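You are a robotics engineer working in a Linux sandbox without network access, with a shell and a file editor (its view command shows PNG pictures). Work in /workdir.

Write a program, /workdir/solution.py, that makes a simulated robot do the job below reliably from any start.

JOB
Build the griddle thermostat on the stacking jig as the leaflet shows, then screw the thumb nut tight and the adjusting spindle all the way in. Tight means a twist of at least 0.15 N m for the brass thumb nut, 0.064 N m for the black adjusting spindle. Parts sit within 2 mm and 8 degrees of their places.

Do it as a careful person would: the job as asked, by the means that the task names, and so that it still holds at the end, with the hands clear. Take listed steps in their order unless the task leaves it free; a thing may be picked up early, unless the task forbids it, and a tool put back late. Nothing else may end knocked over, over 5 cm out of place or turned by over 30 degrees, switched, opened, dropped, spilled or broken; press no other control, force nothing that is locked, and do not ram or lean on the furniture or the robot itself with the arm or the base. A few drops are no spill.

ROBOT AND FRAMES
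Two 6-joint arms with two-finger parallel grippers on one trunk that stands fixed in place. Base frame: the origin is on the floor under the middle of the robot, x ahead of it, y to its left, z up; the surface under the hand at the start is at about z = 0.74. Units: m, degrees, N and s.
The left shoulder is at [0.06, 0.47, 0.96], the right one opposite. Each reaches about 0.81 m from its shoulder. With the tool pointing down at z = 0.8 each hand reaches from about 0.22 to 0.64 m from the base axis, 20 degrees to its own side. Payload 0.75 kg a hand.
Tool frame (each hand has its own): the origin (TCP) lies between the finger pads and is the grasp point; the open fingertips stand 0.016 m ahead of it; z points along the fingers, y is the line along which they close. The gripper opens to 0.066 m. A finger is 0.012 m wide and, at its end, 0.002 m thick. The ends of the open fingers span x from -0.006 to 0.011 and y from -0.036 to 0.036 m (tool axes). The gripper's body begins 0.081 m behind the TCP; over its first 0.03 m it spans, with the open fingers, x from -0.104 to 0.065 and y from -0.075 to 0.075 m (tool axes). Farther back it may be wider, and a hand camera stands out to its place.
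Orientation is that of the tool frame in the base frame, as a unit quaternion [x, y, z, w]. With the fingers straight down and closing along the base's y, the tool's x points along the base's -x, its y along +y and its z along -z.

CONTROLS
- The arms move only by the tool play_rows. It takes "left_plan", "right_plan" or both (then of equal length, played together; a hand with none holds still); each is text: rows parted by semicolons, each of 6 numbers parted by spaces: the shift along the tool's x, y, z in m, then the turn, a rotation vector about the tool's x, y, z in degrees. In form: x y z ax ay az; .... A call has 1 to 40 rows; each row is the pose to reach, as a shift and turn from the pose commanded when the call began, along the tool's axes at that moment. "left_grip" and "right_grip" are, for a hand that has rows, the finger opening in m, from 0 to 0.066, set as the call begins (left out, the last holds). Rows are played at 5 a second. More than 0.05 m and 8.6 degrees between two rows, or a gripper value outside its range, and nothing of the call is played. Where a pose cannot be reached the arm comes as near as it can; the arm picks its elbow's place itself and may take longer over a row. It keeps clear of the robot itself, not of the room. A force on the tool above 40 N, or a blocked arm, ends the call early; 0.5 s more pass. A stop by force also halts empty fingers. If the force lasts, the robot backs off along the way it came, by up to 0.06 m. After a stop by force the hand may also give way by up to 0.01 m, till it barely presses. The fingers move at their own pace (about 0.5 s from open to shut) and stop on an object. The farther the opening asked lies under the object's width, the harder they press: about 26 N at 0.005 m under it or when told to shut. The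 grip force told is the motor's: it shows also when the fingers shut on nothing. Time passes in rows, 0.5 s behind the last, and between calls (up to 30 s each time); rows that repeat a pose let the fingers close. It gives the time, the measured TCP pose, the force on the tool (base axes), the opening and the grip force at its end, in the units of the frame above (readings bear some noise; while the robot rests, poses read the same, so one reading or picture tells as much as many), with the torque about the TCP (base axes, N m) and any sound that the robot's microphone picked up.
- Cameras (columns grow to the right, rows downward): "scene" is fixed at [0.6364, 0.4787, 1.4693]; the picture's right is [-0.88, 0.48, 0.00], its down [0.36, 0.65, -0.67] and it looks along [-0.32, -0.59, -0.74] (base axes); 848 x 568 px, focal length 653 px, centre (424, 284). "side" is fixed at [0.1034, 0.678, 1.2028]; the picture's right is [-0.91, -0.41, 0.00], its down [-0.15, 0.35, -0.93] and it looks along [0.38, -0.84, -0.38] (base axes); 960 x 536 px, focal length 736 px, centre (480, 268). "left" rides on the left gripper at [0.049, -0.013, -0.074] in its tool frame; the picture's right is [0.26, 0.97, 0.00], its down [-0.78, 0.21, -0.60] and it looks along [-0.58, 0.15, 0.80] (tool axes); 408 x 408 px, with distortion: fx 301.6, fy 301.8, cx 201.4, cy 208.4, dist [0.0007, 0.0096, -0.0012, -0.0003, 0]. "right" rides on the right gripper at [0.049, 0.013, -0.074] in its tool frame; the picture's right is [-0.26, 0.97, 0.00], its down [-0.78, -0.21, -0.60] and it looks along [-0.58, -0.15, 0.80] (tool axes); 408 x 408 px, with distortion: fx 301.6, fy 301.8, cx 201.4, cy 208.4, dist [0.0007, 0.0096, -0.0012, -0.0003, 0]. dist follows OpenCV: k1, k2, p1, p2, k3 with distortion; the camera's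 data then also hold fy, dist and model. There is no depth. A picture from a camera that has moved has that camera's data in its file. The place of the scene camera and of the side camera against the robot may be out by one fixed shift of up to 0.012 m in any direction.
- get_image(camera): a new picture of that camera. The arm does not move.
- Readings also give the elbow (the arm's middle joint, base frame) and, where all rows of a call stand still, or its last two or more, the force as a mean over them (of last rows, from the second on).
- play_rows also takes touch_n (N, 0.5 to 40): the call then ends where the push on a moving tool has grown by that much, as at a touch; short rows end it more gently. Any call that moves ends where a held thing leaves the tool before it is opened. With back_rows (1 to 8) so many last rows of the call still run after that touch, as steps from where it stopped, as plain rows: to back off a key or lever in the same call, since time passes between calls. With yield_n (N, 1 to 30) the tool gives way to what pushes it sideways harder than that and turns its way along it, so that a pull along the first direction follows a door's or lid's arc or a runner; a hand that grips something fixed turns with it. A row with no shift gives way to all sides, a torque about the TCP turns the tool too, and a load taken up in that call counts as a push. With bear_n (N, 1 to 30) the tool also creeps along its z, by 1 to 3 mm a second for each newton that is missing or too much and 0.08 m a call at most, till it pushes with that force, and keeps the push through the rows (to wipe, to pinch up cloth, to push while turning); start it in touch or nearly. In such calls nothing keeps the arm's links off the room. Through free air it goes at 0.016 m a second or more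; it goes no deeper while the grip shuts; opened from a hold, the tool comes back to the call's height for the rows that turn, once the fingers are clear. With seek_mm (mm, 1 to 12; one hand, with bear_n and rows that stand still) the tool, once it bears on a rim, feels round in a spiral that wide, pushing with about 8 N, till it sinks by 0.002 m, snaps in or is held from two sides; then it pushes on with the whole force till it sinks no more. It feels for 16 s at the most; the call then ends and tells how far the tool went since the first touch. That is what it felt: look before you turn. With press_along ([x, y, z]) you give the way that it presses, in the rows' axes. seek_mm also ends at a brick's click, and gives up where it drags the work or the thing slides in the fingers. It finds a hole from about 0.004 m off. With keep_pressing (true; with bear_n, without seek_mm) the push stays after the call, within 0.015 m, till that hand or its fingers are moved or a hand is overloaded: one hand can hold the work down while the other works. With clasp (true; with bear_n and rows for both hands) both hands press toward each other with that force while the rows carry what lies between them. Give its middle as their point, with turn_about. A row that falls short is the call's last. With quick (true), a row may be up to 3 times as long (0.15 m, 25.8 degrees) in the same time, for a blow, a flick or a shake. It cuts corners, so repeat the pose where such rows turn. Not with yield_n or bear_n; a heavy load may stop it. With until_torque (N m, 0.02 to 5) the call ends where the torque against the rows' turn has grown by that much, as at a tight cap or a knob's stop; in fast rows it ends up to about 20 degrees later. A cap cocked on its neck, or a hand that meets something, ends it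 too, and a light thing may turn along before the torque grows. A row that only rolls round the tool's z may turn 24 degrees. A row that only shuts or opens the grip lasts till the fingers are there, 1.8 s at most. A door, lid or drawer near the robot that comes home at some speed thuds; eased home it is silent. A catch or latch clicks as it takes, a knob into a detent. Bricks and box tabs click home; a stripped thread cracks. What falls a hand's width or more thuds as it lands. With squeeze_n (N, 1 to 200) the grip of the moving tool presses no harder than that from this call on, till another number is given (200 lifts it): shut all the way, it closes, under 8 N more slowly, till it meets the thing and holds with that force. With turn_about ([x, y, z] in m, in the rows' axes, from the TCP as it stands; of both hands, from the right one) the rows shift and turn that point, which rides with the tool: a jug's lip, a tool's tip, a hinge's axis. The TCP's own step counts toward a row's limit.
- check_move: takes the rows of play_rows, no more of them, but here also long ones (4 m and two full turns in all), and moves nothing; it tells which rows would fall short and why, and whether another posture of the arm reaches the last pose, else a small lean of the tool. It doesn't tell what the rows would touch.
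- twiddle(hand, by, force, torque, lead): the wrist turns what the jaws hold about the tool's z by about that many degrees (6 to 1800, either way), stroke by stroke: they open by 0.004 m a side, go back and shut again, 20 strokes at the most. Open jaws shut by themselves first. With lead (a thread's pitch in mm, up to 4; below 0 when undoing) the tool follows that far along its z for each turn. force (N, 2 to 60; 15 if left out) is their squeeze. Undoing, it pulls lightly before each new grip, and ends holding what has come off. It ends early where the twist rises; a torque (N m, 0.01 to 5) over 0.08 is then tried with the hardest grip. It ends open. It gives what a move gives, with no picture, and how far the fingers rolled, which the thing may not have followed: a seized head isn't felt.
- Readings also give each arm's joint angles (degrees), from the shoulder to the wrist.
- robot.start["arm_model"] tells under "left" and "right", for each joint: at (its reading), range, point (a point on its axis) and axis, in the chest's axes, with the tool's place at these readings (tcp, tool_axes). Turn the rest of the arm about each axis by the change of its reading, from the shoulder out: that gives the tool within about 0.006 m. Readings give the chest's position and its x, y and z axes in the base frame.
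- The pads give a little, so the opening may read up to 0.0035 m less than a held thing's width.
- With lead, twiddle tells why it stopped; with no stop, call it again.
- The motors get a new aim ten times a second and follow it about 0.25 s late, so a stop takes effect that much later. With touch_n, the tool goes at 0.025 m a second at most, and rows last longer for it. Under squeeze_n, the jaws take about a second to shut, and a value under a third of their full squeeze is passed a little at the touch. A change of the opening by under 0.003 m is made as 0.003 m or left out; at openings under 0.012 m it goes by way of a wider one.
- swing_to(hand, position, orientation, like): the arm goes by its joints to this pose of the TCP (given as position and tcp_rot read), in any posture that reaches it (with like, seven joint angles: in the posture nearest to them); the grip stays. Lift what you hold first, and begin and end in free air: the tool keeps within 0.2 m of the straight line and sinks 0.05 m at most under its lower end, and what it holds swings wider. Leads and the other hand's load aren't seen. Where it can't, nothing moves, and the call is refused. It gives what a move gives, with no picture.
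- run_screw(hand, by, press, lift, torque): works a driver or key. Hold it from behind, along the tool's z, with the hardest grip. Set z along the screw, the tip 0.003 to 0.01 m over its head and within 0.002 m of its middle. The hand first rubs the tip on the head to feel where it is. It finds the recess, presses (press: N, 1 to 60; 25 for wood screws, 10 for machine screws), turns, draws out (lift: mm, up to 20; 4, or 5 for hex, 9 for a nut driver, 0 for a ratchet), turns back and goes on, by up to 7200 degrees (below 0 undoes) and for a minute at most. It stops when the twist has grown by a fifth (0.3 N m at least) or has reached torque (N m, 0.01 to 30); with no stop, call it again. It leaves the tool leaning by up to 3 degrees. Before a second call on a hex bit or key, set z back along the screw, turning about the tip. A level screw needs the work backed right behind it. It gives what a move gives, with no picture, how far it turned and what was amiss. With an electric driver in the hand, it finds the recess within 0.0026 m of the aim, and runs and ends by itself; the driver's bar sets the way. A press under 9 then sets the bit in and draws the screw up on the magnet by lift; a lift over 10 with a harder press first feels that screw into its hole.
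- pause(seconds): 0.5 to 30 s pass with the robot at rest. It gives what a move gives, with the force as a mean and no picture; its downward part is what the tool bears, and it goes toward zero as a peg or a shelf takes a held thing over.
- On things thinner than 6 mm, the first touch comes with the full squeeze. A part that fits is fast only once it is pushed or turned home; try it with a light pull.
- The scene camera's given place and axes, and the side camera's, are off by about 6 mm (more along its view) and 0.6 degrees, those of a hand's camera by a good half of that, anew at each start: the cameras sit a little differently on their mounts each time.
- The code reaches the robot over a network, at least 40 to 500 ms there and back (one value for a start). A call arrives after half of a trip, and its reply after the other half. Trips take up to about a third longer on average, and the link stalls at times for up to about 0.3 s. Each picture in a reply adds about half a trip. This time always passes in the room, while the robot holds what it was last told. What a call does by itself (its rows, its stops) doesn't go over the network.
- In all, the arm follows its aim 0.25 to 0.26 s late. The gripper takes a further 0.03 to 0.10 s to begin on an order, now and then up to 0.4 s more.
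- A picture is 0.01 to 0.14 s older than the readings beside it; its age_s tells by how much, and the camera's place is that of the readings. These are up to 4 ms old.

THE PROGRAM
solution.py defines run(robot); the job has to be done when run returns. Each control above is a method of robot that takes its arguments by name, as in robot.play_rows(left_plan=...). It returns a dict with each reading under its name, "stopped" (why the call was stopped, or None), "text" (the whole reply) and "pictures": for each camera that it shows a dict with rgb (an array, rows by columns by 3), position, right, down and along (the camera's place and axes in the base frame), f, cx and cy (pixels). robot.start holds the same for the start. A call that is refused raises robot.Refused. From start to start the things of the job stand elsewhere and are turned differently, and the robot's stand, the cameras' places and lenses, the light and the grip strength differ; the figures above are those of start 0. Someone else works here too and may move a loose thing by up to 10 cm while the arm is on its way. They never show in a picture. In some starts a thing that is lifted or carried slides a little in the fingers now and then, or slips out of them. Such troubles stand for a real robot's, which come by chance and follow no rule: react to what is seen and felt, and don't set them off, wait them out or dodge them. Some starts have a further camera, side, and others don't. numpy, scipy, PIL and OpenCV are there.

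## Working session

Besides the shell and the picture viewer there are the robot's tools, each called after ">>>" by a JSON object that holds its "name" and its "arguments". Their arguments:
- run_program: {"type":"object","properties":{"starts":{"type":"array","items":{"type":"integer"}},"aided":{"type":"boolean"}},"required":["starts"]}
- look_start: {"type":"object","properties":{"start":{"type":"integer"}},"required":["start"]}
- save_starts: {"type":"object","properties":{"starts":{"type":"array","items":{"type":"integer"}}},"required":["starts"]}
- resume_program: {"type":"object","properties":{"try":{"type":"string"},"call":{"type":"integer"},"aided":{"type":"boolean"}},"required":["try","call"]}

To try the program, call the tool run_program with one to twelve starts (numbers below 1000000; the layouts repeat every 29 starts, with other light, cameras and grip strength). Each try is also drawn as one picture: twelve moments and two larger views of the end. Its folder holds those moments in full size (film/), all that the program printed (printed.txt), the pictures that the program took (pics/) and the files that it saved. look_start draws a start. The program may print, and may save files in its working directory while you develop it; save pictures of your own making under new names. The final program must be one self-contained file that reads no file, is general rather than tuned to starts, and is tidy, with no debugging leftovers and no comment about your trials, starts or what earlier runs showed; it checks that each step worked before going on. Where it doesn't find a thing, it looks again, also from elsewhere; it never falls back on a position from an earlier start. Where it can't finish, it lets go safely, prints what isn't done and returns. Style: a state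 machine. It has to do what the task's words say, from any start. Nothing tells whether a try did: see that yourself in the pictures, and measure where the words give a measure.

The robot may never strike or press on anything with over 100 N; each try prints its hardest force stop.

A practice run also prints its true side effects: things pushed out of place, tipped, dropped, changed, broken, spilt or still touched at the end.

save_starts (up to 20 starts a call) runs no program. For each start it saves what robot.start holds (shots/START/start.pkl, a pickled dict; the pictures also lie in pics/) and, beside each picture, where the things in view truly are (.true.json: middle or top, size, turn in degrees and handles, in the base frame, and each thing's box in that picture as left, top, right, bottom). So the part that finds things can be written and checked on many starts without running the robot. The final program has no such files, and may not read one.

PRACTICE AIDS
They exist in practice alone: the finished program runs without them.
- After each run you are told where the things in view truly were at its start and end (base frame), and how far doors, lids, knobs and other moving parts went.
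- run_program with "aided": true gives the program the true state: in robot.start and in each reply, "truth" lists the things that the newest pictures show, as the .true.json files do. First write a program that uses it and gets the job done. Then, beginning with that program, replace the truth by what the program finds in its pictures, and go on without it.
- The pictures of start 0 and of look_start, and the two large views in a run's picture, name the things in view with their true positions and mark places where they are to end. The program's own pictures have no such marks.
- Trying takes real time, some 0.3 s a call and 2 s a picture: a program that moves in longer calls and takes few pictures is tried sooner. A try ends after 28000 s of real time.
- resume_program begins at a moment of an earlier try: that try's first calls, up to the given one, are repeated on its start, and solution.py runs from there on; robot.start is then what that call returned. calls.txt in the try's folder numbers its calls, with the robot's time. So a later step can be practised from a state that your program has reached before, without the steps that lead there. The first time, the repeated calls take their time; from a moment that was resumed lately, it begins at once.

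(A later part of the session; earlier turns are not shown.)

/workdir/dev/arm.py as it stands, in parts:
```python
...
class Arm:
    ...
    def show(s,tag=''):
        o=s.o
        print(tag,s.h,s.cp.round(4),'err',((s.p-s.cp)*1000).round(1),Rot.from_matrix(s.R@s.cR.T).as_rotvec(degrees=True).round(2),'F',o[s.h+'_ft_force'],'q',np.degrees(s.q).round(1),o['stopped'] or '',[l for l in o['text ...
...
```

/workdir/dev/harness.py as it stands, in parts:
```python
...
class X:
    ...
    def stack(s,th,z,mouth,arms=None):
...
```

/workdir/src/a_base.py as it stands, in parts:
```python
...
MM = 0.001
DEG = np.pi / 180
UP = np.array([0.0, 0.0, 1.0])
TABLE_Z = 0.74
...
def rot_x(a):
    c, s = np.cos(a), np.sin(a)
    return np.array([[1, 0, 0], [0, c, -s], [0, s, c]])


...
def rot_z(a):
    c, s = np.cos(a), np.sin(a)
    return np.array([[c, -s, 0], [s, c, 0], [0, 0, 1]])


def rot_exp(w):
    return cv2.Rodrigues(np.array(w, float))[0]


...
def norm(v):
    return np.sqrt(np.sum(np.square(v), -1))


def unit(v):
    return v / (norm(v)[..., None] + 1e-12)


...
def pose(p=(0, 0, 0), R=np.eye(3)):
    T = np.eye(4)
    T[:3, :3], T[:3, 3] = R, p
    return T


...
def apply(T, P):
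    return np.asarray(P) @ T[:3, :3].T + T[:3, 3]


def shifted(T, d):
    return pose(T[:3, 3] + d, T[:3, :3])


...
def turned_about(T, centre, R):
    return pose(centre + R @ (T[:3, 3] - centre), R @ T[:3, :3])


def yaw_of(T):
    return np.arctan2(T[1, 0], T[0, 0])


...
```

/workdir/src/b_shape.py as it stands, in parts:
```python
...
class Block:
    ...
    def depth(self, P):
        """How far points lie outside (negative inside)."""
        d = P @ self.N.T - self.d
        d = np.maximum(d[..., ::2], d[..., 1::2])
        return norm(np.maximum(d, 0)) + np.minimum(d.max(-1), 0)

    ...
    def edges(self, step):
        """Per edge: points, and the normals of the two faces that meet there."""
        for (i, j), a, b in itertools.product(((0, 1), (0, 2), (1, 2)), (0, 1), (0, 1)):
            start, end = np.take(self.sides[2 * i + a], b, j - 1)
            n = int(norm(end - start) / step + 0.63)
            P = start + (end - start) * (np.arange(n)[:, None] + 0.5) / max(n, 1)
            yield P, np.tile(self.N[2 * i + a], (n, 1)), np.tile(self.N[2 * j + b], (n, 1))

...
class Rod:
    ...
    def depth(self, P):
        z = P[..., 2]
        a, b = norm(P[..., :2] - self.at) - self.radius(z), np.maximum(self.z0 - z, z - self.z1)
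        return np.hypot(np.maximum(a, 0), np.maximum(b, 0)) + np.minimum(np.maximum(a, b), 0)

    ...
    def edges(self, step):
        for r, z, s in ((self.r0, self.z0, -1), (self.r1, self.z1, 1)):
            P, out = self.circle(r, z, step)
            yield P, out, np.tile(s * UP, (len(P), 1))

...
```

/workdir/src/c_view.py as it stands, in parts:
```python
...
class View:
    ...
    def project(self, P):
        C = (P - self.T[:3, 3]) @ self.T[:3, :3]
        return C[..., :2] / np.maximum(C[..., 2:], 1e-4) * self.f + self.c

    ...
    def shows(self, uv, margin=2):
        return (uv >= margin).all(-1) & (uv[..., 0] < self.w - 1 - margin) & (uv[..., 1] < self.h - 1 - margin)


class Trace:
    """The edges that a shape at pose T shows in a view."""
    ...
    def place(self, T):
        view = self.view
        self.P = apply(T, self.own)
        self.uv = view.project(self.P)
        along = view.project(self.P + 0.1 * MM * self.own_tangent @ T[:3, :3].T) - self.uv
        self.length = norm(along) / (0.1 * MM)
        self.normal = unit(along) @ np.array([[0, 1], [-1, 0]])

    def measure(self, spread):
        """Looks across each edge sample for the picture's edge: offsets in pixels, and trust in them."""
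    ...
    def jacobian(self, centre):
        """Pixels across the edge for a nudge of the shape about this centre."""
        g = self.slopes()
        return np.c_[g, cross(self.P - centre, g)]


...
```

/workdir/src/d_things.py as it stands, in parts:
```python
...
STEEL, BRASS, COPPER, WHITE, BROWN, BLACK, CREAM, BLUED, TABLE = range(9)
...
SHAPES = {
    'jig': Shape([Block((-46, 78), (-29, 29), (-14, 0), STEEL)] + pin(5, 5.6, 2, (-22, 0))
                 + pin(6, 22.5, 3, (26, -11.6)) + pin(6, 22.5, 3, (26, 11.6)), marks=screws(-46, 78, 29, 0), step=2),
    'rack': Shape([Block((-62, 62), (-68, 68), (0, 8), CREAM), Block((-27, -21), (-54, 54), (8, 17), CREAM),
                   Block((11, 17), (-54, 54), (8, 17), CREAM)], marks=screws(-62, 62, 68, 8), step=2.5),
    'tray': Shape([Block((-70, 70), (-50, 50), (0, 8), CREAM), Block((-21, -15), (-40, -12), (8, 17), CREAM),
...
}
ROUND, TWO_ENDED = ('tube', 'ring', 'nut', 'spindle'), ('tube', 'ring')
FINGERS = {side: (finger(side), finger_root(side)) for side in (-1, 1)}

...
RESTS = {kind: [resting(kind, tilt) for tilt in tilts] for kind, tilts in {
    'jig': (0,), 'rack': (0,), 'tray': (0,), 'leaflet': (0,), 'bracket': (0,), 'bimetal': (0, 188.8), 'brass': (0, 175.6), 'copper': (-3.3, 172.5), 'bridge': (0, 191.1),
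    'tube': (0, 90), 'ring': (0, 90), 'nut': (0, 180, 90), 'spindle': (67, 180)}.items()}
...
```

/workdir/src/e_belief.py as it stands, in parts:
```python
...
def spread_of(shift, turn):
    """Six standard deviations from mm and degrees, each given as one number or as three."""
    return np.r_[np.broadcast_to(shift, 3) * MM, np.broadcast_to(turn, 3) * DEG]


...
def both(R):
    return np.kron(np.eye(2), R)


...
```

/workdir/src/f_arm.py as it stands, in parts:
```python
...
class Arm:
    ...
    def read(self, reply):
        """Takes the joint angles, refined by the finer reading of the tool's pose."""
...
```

View /workdir/v/b.png

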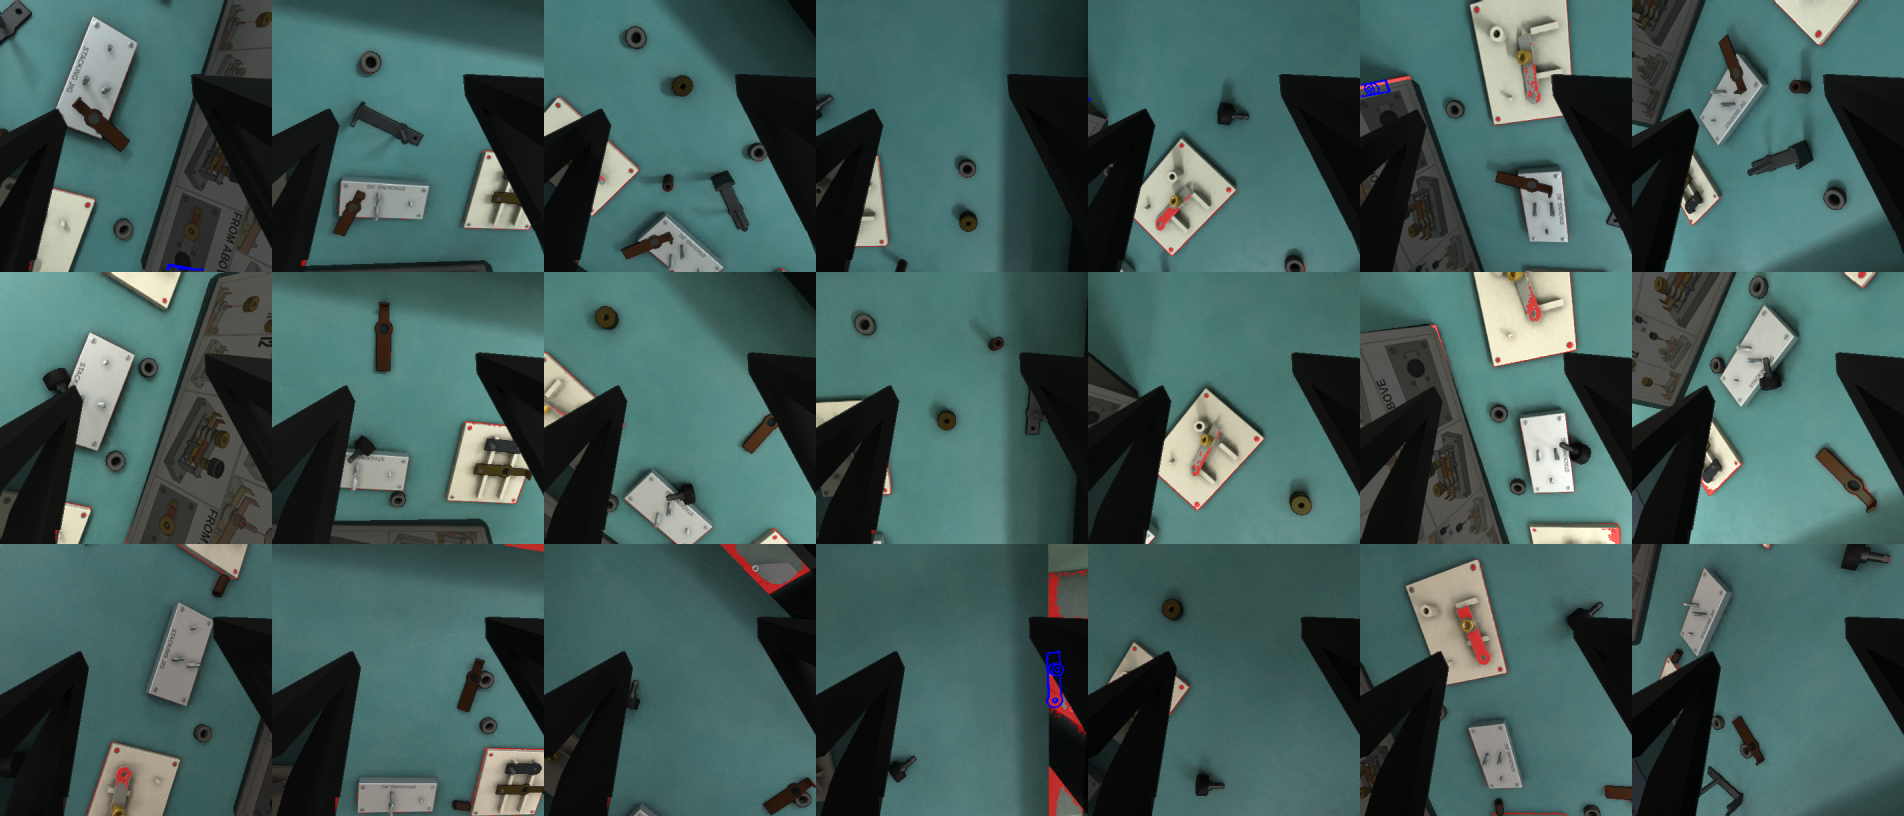

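```bash
cd /workdir
cat > src/h_search.py <<'E'
# ---------------------------------------------------------------- finding things in pictures

# For each stuff, set against the table's own: log red/green, log blue/green, log brightness; then their spreads.
TONES = np.array([[[0.36, 0.0, 0.25], [0.1, 0.035, 0.5]], [[0.56, -0.7, 0], [0.14, 0.24, 0.5]],
                  [[0.88, -0.44, 0], [0.15, 0.13, 0.45]], [[0.42, -0.035, 0.65], [0.06, 0.035, 0.35]],
                  [[0.7, -0.18, -0.2], [0.12, 0.07, 0.45]], [[0.37, 0.01, -0.8], [0.1, 0.045, 0.4]],
                  [[0.455, -0.1, 0.4], [0.06, 0.035, 0.6]], [[0.36, 0.06, 0.05], [0.08, 0.04, 0.45]],
                  [[0, -0.005, -0.2], [0.08, 0.05, 0.8]]], np.float32)
CELL = 0.004
CELLS = np.stack(np.meshgrid(np.arange(0.19, 0.76, CELL), np.arange(-0.6, 0.6, CELL), TABLE_Z), -1)[:, :, 0]


class Sight:
    """A view, and how far each pixel speaks for each stuff rather than for what is known to be there."""

    def __init__(self, view, bodies):
        self.view = view
        rgb = cv2.GaussianBlur(view.rgb.astype(np.float32), (0, 0), 0.7)
        log = np.log(rgb + 6)
        tone = np.dstack([log[..., 0] - log[..., 1], log[..., 2] - log[..., 1], np.log(rgb.mean(2) + 6)])
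        teal = (tone[..., 0] < -0.25) & (np.abs(tone[..., 1]) < 0.2) & (tone[..., 2] > 3.8)
        tone -= np.median(tone[teal], 0) if teal.mean() > 0.02 else np.float32([-0.43, -0.01, 4.7])
        like = np.array([np.exp(-0.5 * np.square((tone - mean) / spread) @ np.ones(3, np.float32))
                         for mean, spread in TONES])
        behind = np.full((view.h, view.w), TABLE, np.uint8)
        for shape, T, thing in bodies:
            if thing and thing.kind in FIXTURES:
                self.paint(behind, shape, T, shape.solids[0].stuff, 0)
        there = np.take_along_axis(like, behind[None].astype(int), 0)
        odds = 100 * (like[:TABLE] - there - 0.015) / (like[:TABLE] + there + 0.06)
        odds[STEEL] = np.where(behind == CREAM, np.maximum(odds[STEEL], odds[STEEL] / 2), odds[STEEL])
        self.odds = np.pad(odds.astype(np.int8), ((0, 0), (1, 1), (1, 1)))
        self.clear = np.pad(np.ones_like(behind), 1)
        for shape, T, thing in bodies:
            if not (thing and thing.kind in FIXTURES):
                self.block(shape, T)

    def narrow(self):
        """Discounts patches of one stuff that are wider than any part."""
        width = int(0.045 * self.view.f / (self.view.T[2, 3] - TABLE_Z)) | 1
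        for odds in self.odds:
            odds[:] = np.maximum(odds - 1.5 * np.maximum(cv2.blur(odds.astype(np.float32), (width, width)), 0), -100)
        self.odds *= self.clear.view(np.int8)

    def paint(self, image, shape, T, value, rim, pad=0):
        for solid in shape.solids:
            P = apply(T, solid.rim if shape.step < 0.01 else shape.P)
            P = P[(P - self.view.T[:3, 3]) @ self.view.T[:3, 2] > 0.01]
            if len(P):
                outline = cv2.convexHull(((self.view.project(P) + pad) * 8).astype(np.int32))
                cv2.fillConvexPoly(image, outline, int(value), shift=3)
                if rim:
                    cv2.polylines(image, [outline], True, int(value), rim, shift=3)

    def block(self, shape, T):
        """Marks the pixels that a known thing takes."""
        self.paint(self.clear, shape, T, 0, 2 if shape.step < 0.01 else 12, 1)
        self.odds *= self.clear.view(np.int8)

    def pixels(self, P):
        u, v = np.moveaxis(self.view.project(P) + 1.5, -1, 0)
        return np.clip(v, 0, self.view.h + 1).astype(int), np.clip(u, 0, self.view.w + 1).astype(int)


def footprint(things):
    """Marks the table's cells that lie under these things."""
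    marks = np.zeros(CELLS.shape[:2], np.uint8)
    for thing in things:
        for solid in thing.shape.solids:
            cells = (apply(thing.T, solid.rim) - CELLS[0, 0])[:, :2] / CELL
            cv2.fillConvexPoly(marks, cv2.convexHull((cells * 8).astype(np.int32)), 1, shift=3)
    return marks


def smoothed(marks, width):
    return cv2.blur(marks.astype(np.float32), (int(width / CELL) | 1,) * 2)


def unexplained(sights, things):
    """How much each cell asks for a closer look: most where something small and unknown lies, less if unseen."""
    raised = footprint([t for t in things if t.kind in FIXTURES])
    P = CELLS + UP * (0.003 + 0.012 * raised[..., None])
    bare, seen = np.zeros((2,) + raised.shape, bool)
    for sight in sights:
        at = sight.pixels(P)
        bare |= sight.odds.max(0)[at] < -35
        seen |= sight.clear[at] > 0
    taken = smoothed(footprint([t for t in things if t.kind not in FIXTURES]), 0.012) > 0
    odd, unseen = seen & ~bare & ~taken, ~seen & ~taken
    small = smoothed(odd, 0.012) * np.maximum(1 - 4 * smoothed(odd, 0.12), 0) * (1 - 0.5 * raised)
    return np.maximum(small, 0.3 * smoothed(unseen, 0.03))


class Ground:
    """The height of the table and of the fixtures on it."""

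    def __init__(self, fixtures):
        self.z = np.full((1200, 600), TABLE_Z, np.float32)
        tops = [apply(t.T, solid.rim) for t in fixtures for solid in t.shape.solids]
        for P in sorted(tops, key=lambda P: P[:, 2].max()):
            outline = cv2.convexHull(((P - CELLS[0, 0])[:, :2] / MM * 8).astype(np.int32))
            cv2.fillConvexPoly(self.z, outline, float(P[:, 2].max()), shift=3)
        self.z = cv2.erode(self.z, np.ones((4, 4), np.uint8))

    def gaps(self, shape, poses):
        """How far the shape floats over the ground at each pose."""
        P = spread_over(poses, shape.P[::3])
        at = np.clip((P - CELLS[0, 0])[..., :2] / MM + 1, 0, (599, 1199)).astype(int)
        return (P[..., 2] - self.z[at[..., 1], at[..., 0]]).min(1)


class Find:
    """A pose at which a thing may be, and how well the pictures' colours and edges bear it out."""

    def __init__(self, search, T, edges, sigma):
        self.kind, self.T, self.sigma = search.kind, T, sigma
        total, self.weight = np.ravel(search.weigh(T[None]))
        self.colour = total / (self.weight + 10)
        adrift = max(abs(search.ground.gaps(search.shape, T[None])[0]) - 1.5 * MM, 0)
        hidden = max(0.7 - max(search.shares(T)), 0) * (not search.large)
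        self.edges = edges - min(40 * adrift, 0.2) - hidden
        unusual = (sigma is search.ASKEW) + (T[2, 2] < -0.5 and self.kind not in TWO_ENDED)
        self.worth = self.edges + 0.5 * min(self.colour, 0.3) + 0.25 * self.colour - 0.03 * unusual


class Search:
    """Looks for one kind of thing in some sights: by colour all over the table, then by its edges."""

    AT_REST, ASKEW = spread_of((3, 3, 0.15), (0.2, 0.2, 7)), spread_of((3, 3, 2), (16, 16, 7))

    def __init__(self, kind, sights, things, random):
        self.kind, self.shape, self.sights, self.things, self.random = kind, SHAPES[kind], sights, things, random
        self.fixtures = [t for t in things if t.kind in FIXTURES]
        self.large, self.ground = kind not in GRIPS, Ground(self.fixtures)
        pick = random.permutation(len(self.shape.skin))[:240]
        self.P, self.N, self.stuff = self.shape.skin[pick], self.shape.skin_normal[pick], self.shape.skin_stuff[pick]
        self.sign = np.ones(len(pick))
        if kind in FIXTURES:
            around = self.shape.solids[0].corner[..., 1, :].reshape(-1, 3)[[0, 1, 3, 2, 0]]
            around = around + 0.012 * np.sign(around - around[:4].mean(0))
            around = np.concatenate([np.linspace(a, b, 20) for a, b in zip(around, around[1:])])
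            self.P[::3], self.N[::3], self.sign[::3] = random.permutation(around), UP, -1

    def weigh(self, poses, count=240):
        """For each pose: the sum of what the pixels say for it, and the weight of those pixels."""
        P, middle = spread_over(poses, self.P[:count]), spread_over(poses, [self.shape.centre])[:, 0]
        total, weight = np.zeros(len(poses)), np.zeros(len(poses))
        for sight in self.sights:
            view = sight.view
            eye = view.T[:3, 3] - middle
            near = np.flatnonzero(view.shows(view.project(middle), -view.f * self.shape.reach / norm(eye).min()))
            if len(near):
                facing = np.maximum((unit(eye[near])[:, None] @ poses[near, :3, :3])[:, 0] @ self.N[:count].T, 0)
                at = sight.pixels(P[near])
                total[near] += (facing * sight.odds[(self.stuff[:count],) + at]) @ self.sign[:count] / 100
                weight[near] += (facing * sight.clear[at]).sum(1)
        return total, weight

    def rate(self, poses, count=240):
        total, weight = np.concatenate([self.weigh(poses[k:k + 4000], count) for k in range(0, len(poses), 4000)], 1)
        return total / np.sqrt((weight + 0.1 * count) * 0.25 * count)

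    def shares(self, T):
        """How much of the thing each sight could show."""
        return [sight.clear[sight.pixels(apply(T, self.P))].mean() for sight in self.sights]

    def seeds(self, stuff, height):
        """Points at which the sights agree that this stuff shows, taken from many places."""
        allowed = smoothed(footprint([t for t in self.things if t.kind == 'leaflet']), 0.02) == 0
        if self.large:
            allowed[1::2], allowed[:, 1::2] = False, False
        raised = smoothed(footprint(self.fixtures), 0.02) > 0
        points = np.concatenate([CELLS[allowed & (raised | (lift == 0))] + UP * (height - TABLE_Z + lift)
                                 for lift in (0, 0.008, 0.016)])
        votes = sum(s.odds[(stuff,) + s.pixels(points)].astype(int) for s in self.sights)
        points = points[np.argsort(-votes)[:np.count_nonzero(votes > 20)]]
        tile = (points[:, :2] // (0.064 if self.large else 0.024)) @ (1, 100)
        rank = np.zeros(len(points))
        for k in np.unique(tile):
            rank[tile == k] = np.arange(np.count_nonzero(tile == k))
        return points[np.argsort(rank + 0.02 * np.arange(len(points)))[:1500 if self.large else 300]]

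    def rough(self, rest, stuff):
        """The best poses on a grid, all resting alike, that stand clear of each other."""
        skin = self.shape.skin[self.shape.skin_stuff == stuff]
        anchor = skin[norm(skin - (skin.mean(0) + rest[2, :3] * self.shape.reach * 0.2)).argmin()]
        grid = self.seeds(stuff, apply(rest, anchor)[2])
        if not len(grid):
            return []
        upright = self.kind in ROUND and abs(rest[2, 2]) > 0.95
        yaws = np.arange(0, 1 if upright else 360, 18 if self.kind in ROUND else 10) * DEG
        poses = np.array([pose(R=rot_z(a) @ rest[:3, :3]) @ pose(-anchor) for a in yaws])[None].repeat(len(grid), 0)
        poses[..., :3, 3] += grid[:, None]
        poses = poses.reshape(-1, 4, 4)
        score = self.rate(poses, 60)
        ends = spread_over(poses, self.shape.centre + np.outer((-0.5, 0.5), (self.shape.reach, 0, 0)))
        found = []
        while len(found) < 5 and score.max() > 0.03:
            best = score.argmax()
            found.append(poses[best])
            score[norm((ends - ends[best])[..., :2]).max(1) < self.shape.reach * 0.7] = 0
        return found

    def closer(self, T, sigma, axes=None):
        """Improves a pose by colour, with ever narrower random trials: on the ground, or along the given axes."""
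        spread = sigma * (1 + self.large * np.array([1.5, 1.5, 0, 0, 0, 0]))
        frame = both(np.eye(3) if axes is None else axes)
        for _ in range(6 if sigma is self.AT_REST else 8):
            own = self.random.normal(size=(100, 6)) * spread
            own[0] = 0
            d, centre = own @ frame.T, apply(T, self.shape.centre)
            poses = np.tile(T, (100, 1, 1))
            poses[:, :3, :3] = Rotation.from_rotvec(d[:, 3:]).as_matrix() @ T[:3, :3]
            poses[:, :3, 3] = centre + d[:, :3] - poses[:, :3, :3] @ self.shape.centre
            if axes is None:
                poses[:, 2, 3] -= self.ground.gaps(self.shape, poses)
            best = np.argsort(-self.rate(poses))[:14]
            T = nudged_about(T, centre, d[best].mean(0))
            spread = 0.6 * own[best].std(0) + 0.35 * spread
        return poses[best[0]]

    def fit(self, T, sigma, axes=np.eye(3)):
        """Fits a pose to the pictures' edges, and gives the match (0 to 1)."""
        centre = apply(T, self.shape.centre)
        ranked = sorted((norm(s.view.T[:3, 3] - centre) / share, k)
                        for k, (s, share) in enumerate(zip(self.sights, self.shares(T))) if share > 0.3)
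        sights = [self.sights[k] for _, k in ranked[:4]]
        others = [(t.shape, t.T) for t in self.fixtures if norm(t.T[:3, 3] - centre) < t.shape.reach + 0.06]
        prior = both(axes) @ np.diag(sigma ** -2.0) @ both(axes).T
        d, match, weight = np.zeros(6), 0.0, 0.0
        for spreads in ((7, 5.5, 4),) * self.large + ((3, 2.2, 1.6), (1.3, 1, 0.9, 0.9)):
            traces = [Trace(s.view, self.shape, nudged_about(T, centre, d), others) for s in sights]
            for sight, trace in zip(sights, traces):
                trace.weight = trace.weight * sight.clear[sight.pixels(trace.P)]
            for spread in spreads:
                H, g, match, weight = prior, -prior @ d, 0.0, 0.0
                for trace in (t for t in traces if t.weight.sum() > 5):
                    trace.place(nudged_about(T, centre, d))
                    offset, trust = trace.measure(spread)
                    J = trace.jacobian(centre + d[:3])
                    weighted = J.T * (trust * 0.2 / spread ** 2)
                    H, g = H + weighted @ J, g + weighted @ offset
                    match, weight = match + trace.match @ trace.weight, weight + trace.weight.sum()
                d = d + np.linalg.solve(H, g)
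        return nudged_about(T, centre, d), match / (weight + 10)

    def refine(self, T):
        return [Find(self, *self.fit(self.closer(T, sigma), sigma), sigma)
                for sigma in ((self.AT_REST,) if self.large else (self.AT_REST, self.ASKEW))]

    def mistakes(self):
        """The turns about its middle after which the thing looks much the same."""
        if self.kind in TWO_ENDED + ('leaflet',):
            return []
        turns = [rot_x(np.pi)] if self.kind in ROUND else [rot_z(np.pi)]
        if self.kind in STRIPS:
            turns += [rot_x(a * DEG) for a in (180, 35, -35)]
        return [turned_about(pose(), self.shape.centre, R) for R in turns]

    def finds(self, hints=()):
        """The likely places of this kind of thing, the best first."""
        found = [f for T in hints for f in self.refine(T)]
        for stuff in np.flatnonzero(np.bincount(self.stuff) > 0.15 * len(self.stuff)):
            starts = [T for rest in RESTS[self.kind] for T in self.rough(rest, stuff)]
            rates = self.rate(np.array(starts)) if starts else np.zeros(0)
            for k in np.argsort(-rates)[:4 if self.large else 6]:
                if rates[k] > 0.3 * rates.max():
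                    found += self.refine(starts[k])
        best = max(found, key=lambda f: f.worth, default=None)
        for turn in self.mistakes() if best else ():
            found += self.refine(best.T @ turn)
        return sorted(found, key=lambda f: -f.worth)


class LeafletSearch(Search):
    """Looks for the leaflet, which stands behind the work and faces the robot, by its lower rim."""

    def __init__(self, kind, sights, things, random):
        super().__init__(kind, sights, [], random)
        foot, top = self.shape.solids[0].corner[1, 0]
        across, up = random.uniform(-1, 1, 240) * foot[0], random.uniform(0, 0.15, 240)
        up[0::4], up[1::4] = 0.02, 0
        across[2::4] = np.sign(across[2::4]) * (foot[0] + 0.016)
        across[3::4] = np.sign(across[3::4]) * (foot[0] - 0.016)
        self.P = foot + (top - foot) * up[:, None]
        self.P[:, 0], self.P[1::4, 1] = across, foot[1] - 0.008
        self.sign[1::4], self.sign[2::4] = -1, -1
        self.N[:] = unit(UP - [0, 1, 0])

    def rough(self, rest, stuff):
        places = itertools.product(np.arange(0.6, 1, 0.012), np.arange(-0.3, 0.31, 0.03), np.arange(-114, -65, 4))
        poses = np.array([pose([x, y, 0], rot_z(yaw * DEG)) @ rest for x, y, yaw in places])
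        return [poses[self.rate(poses, 64).argmax()]]
E
python3 - <<'E'
s=open('/workdir/src/a_base.py').read()
s=s.replace('''def shifted(T, d):''','''def spread_over(poses, P):
    """The points as they lie at each of several poses."""
    return np.asarray(P) @ poses[..., :3, :3].swapaxes(-1, -2) + poses[..., None, :3, 3]


def shifted(T, d):''')
s=s.replace('''def yaw_of(T):''','''def nudged_about(T, centre, d):
    return shifted(turned_about(T, centre, rot_exp(d[3:])), d[:3])


def yaw_of(T):''')
open('/workdir/src/a_base.py','w').write(s)
s=open('/workdir/src/d_things.py').read()
s=s.replace('''ROUND, TWO_ENDED = ('tube', 'ring', 'nut', 'spindle'), ('tube', 'ring')
''','''FIXTURES, STRIPS = ('jig', 'rack', 'tray'), ('bimetal', 'brass', 'copper', 'bridge')
ROUND, TWO_ENDED = ('tube', 'ring', 'nut', 'spindle'), ('tube', 'ring')
''')
open('/workdir/src/d_things.py','w').write(s)
E
cat > /tmp/rests.py <<'E'
import sys;sys.path.insert(0,'/workdir/dev')
from lib import *
for kind in ('bracket',)+STRIPS:
    sh=SHAPES[kind];lo,hi=sh.P.min(0),sh.P.max(0);P=np.random.default_rng(0).uniform(lo,hi,(400000,3));c=P[sh.depth(P)<0].mean(0)
    from scipy.optimize import minimize
    H=sh.hull-c;out={}
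    for d in unit(np.random.default_rng(1).normal(size=(300,3))):
        for step in (0.1,0.05,0.02,0.005,0.001):
            for it in range(40):
                D=unit(d+np.random.normal(size=(30,3))*step);h=(D@H.T).max(1)
                if h.min()<(H@d).max():d=D[h.argmin()]
                else:break
        key=tuple(np.round(-d*8).astype(int));out.setdefault(key,[0,-d,(H@d).max()])[0]+=1
    print(kind,c*1e3)
    for n,u,h in sorted(out.values(),key=lambda a:-a[0])[:6]:print('   ',n,'up',np.round(u,3).tolist(),'h %.1f'%(h*1e3))
E
OPENBLAS_NUM_THREADS=1 python3 /tmp/rests.py
```

```text
bracket [25.43  0.01  9.15]
    94 up [0.0, -0.0, 1.0] h 9.2
    91 up [0.034, 0.999, 0.0] h 10.9
    86 up [0.034, -0.999, -0.001] h 10.9
    13 up [-0.148, 0.0, -0.989] h 31.0
    11 up [-1.0, 0.0, 0.0] h 36.6
    1 up [0.03, 0.904, 0.426] h 13.7
bimetal [25.56  0.02  1.55]
    151 up [0.0, 0.0, 1.0] h 1.5
    89 up [0.153, 0.002, -0.988] h 5.1
    12 up [-0.033, -0.851, -0.525] h 7.5
    9 up [-0.035, 0.854, -0.52] h 7.5
    5 up [-0.015, -0.807, -0.591] h 7.5
    4 up [-0.003, 0.777, -0.629] h 7.5
brass [12.07  0.04  1.2 ]
    170 up [-0.0, 0.0, 1.0] h 1.2
    43 up [-0.076, -0.011, -0.997] h 6.3
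    11 up [-0.041, -0.803, -0.594] h 7.9
    7 up [-0.076, -0.556, -0.828] h 7.3
    7 up [-0.037, 0.823, -0.566] h 8.0
    7 up [-0.035, 0.833, -0.552] h 8.0
copper [15.87  0.04  0.73]
    162 up [0.057, 0.002, 0.998] h 3.1
    67 up [-0.131, 0.0, -0.991] h 4.8
    13 up [-0.035, -0.851, -0.524] h 8.2
    13 up [-0.036, 0.847, -0.53] h 8.2
    6 up [-0.042, -0.824, -0.565] h 8.2
    5 up [0.053, 0.093, 0.994] h 3.4
bridge [33.25  0.01  3.03]
    131 up [-0.0, 0.0, 1.0] h 3.0
    77 up [0.193, 0.0, -0.981] h 7.7
    38 up [-0.03, -0.989, -0.145] h 8.8
    32 up [-0.03, 0.989, -0.145] h 8.8
    4 up [-0.026, 0.86, 0.509] h 9.3
    4 up [-0.03, 0.999, -0.024] h 9.0
```

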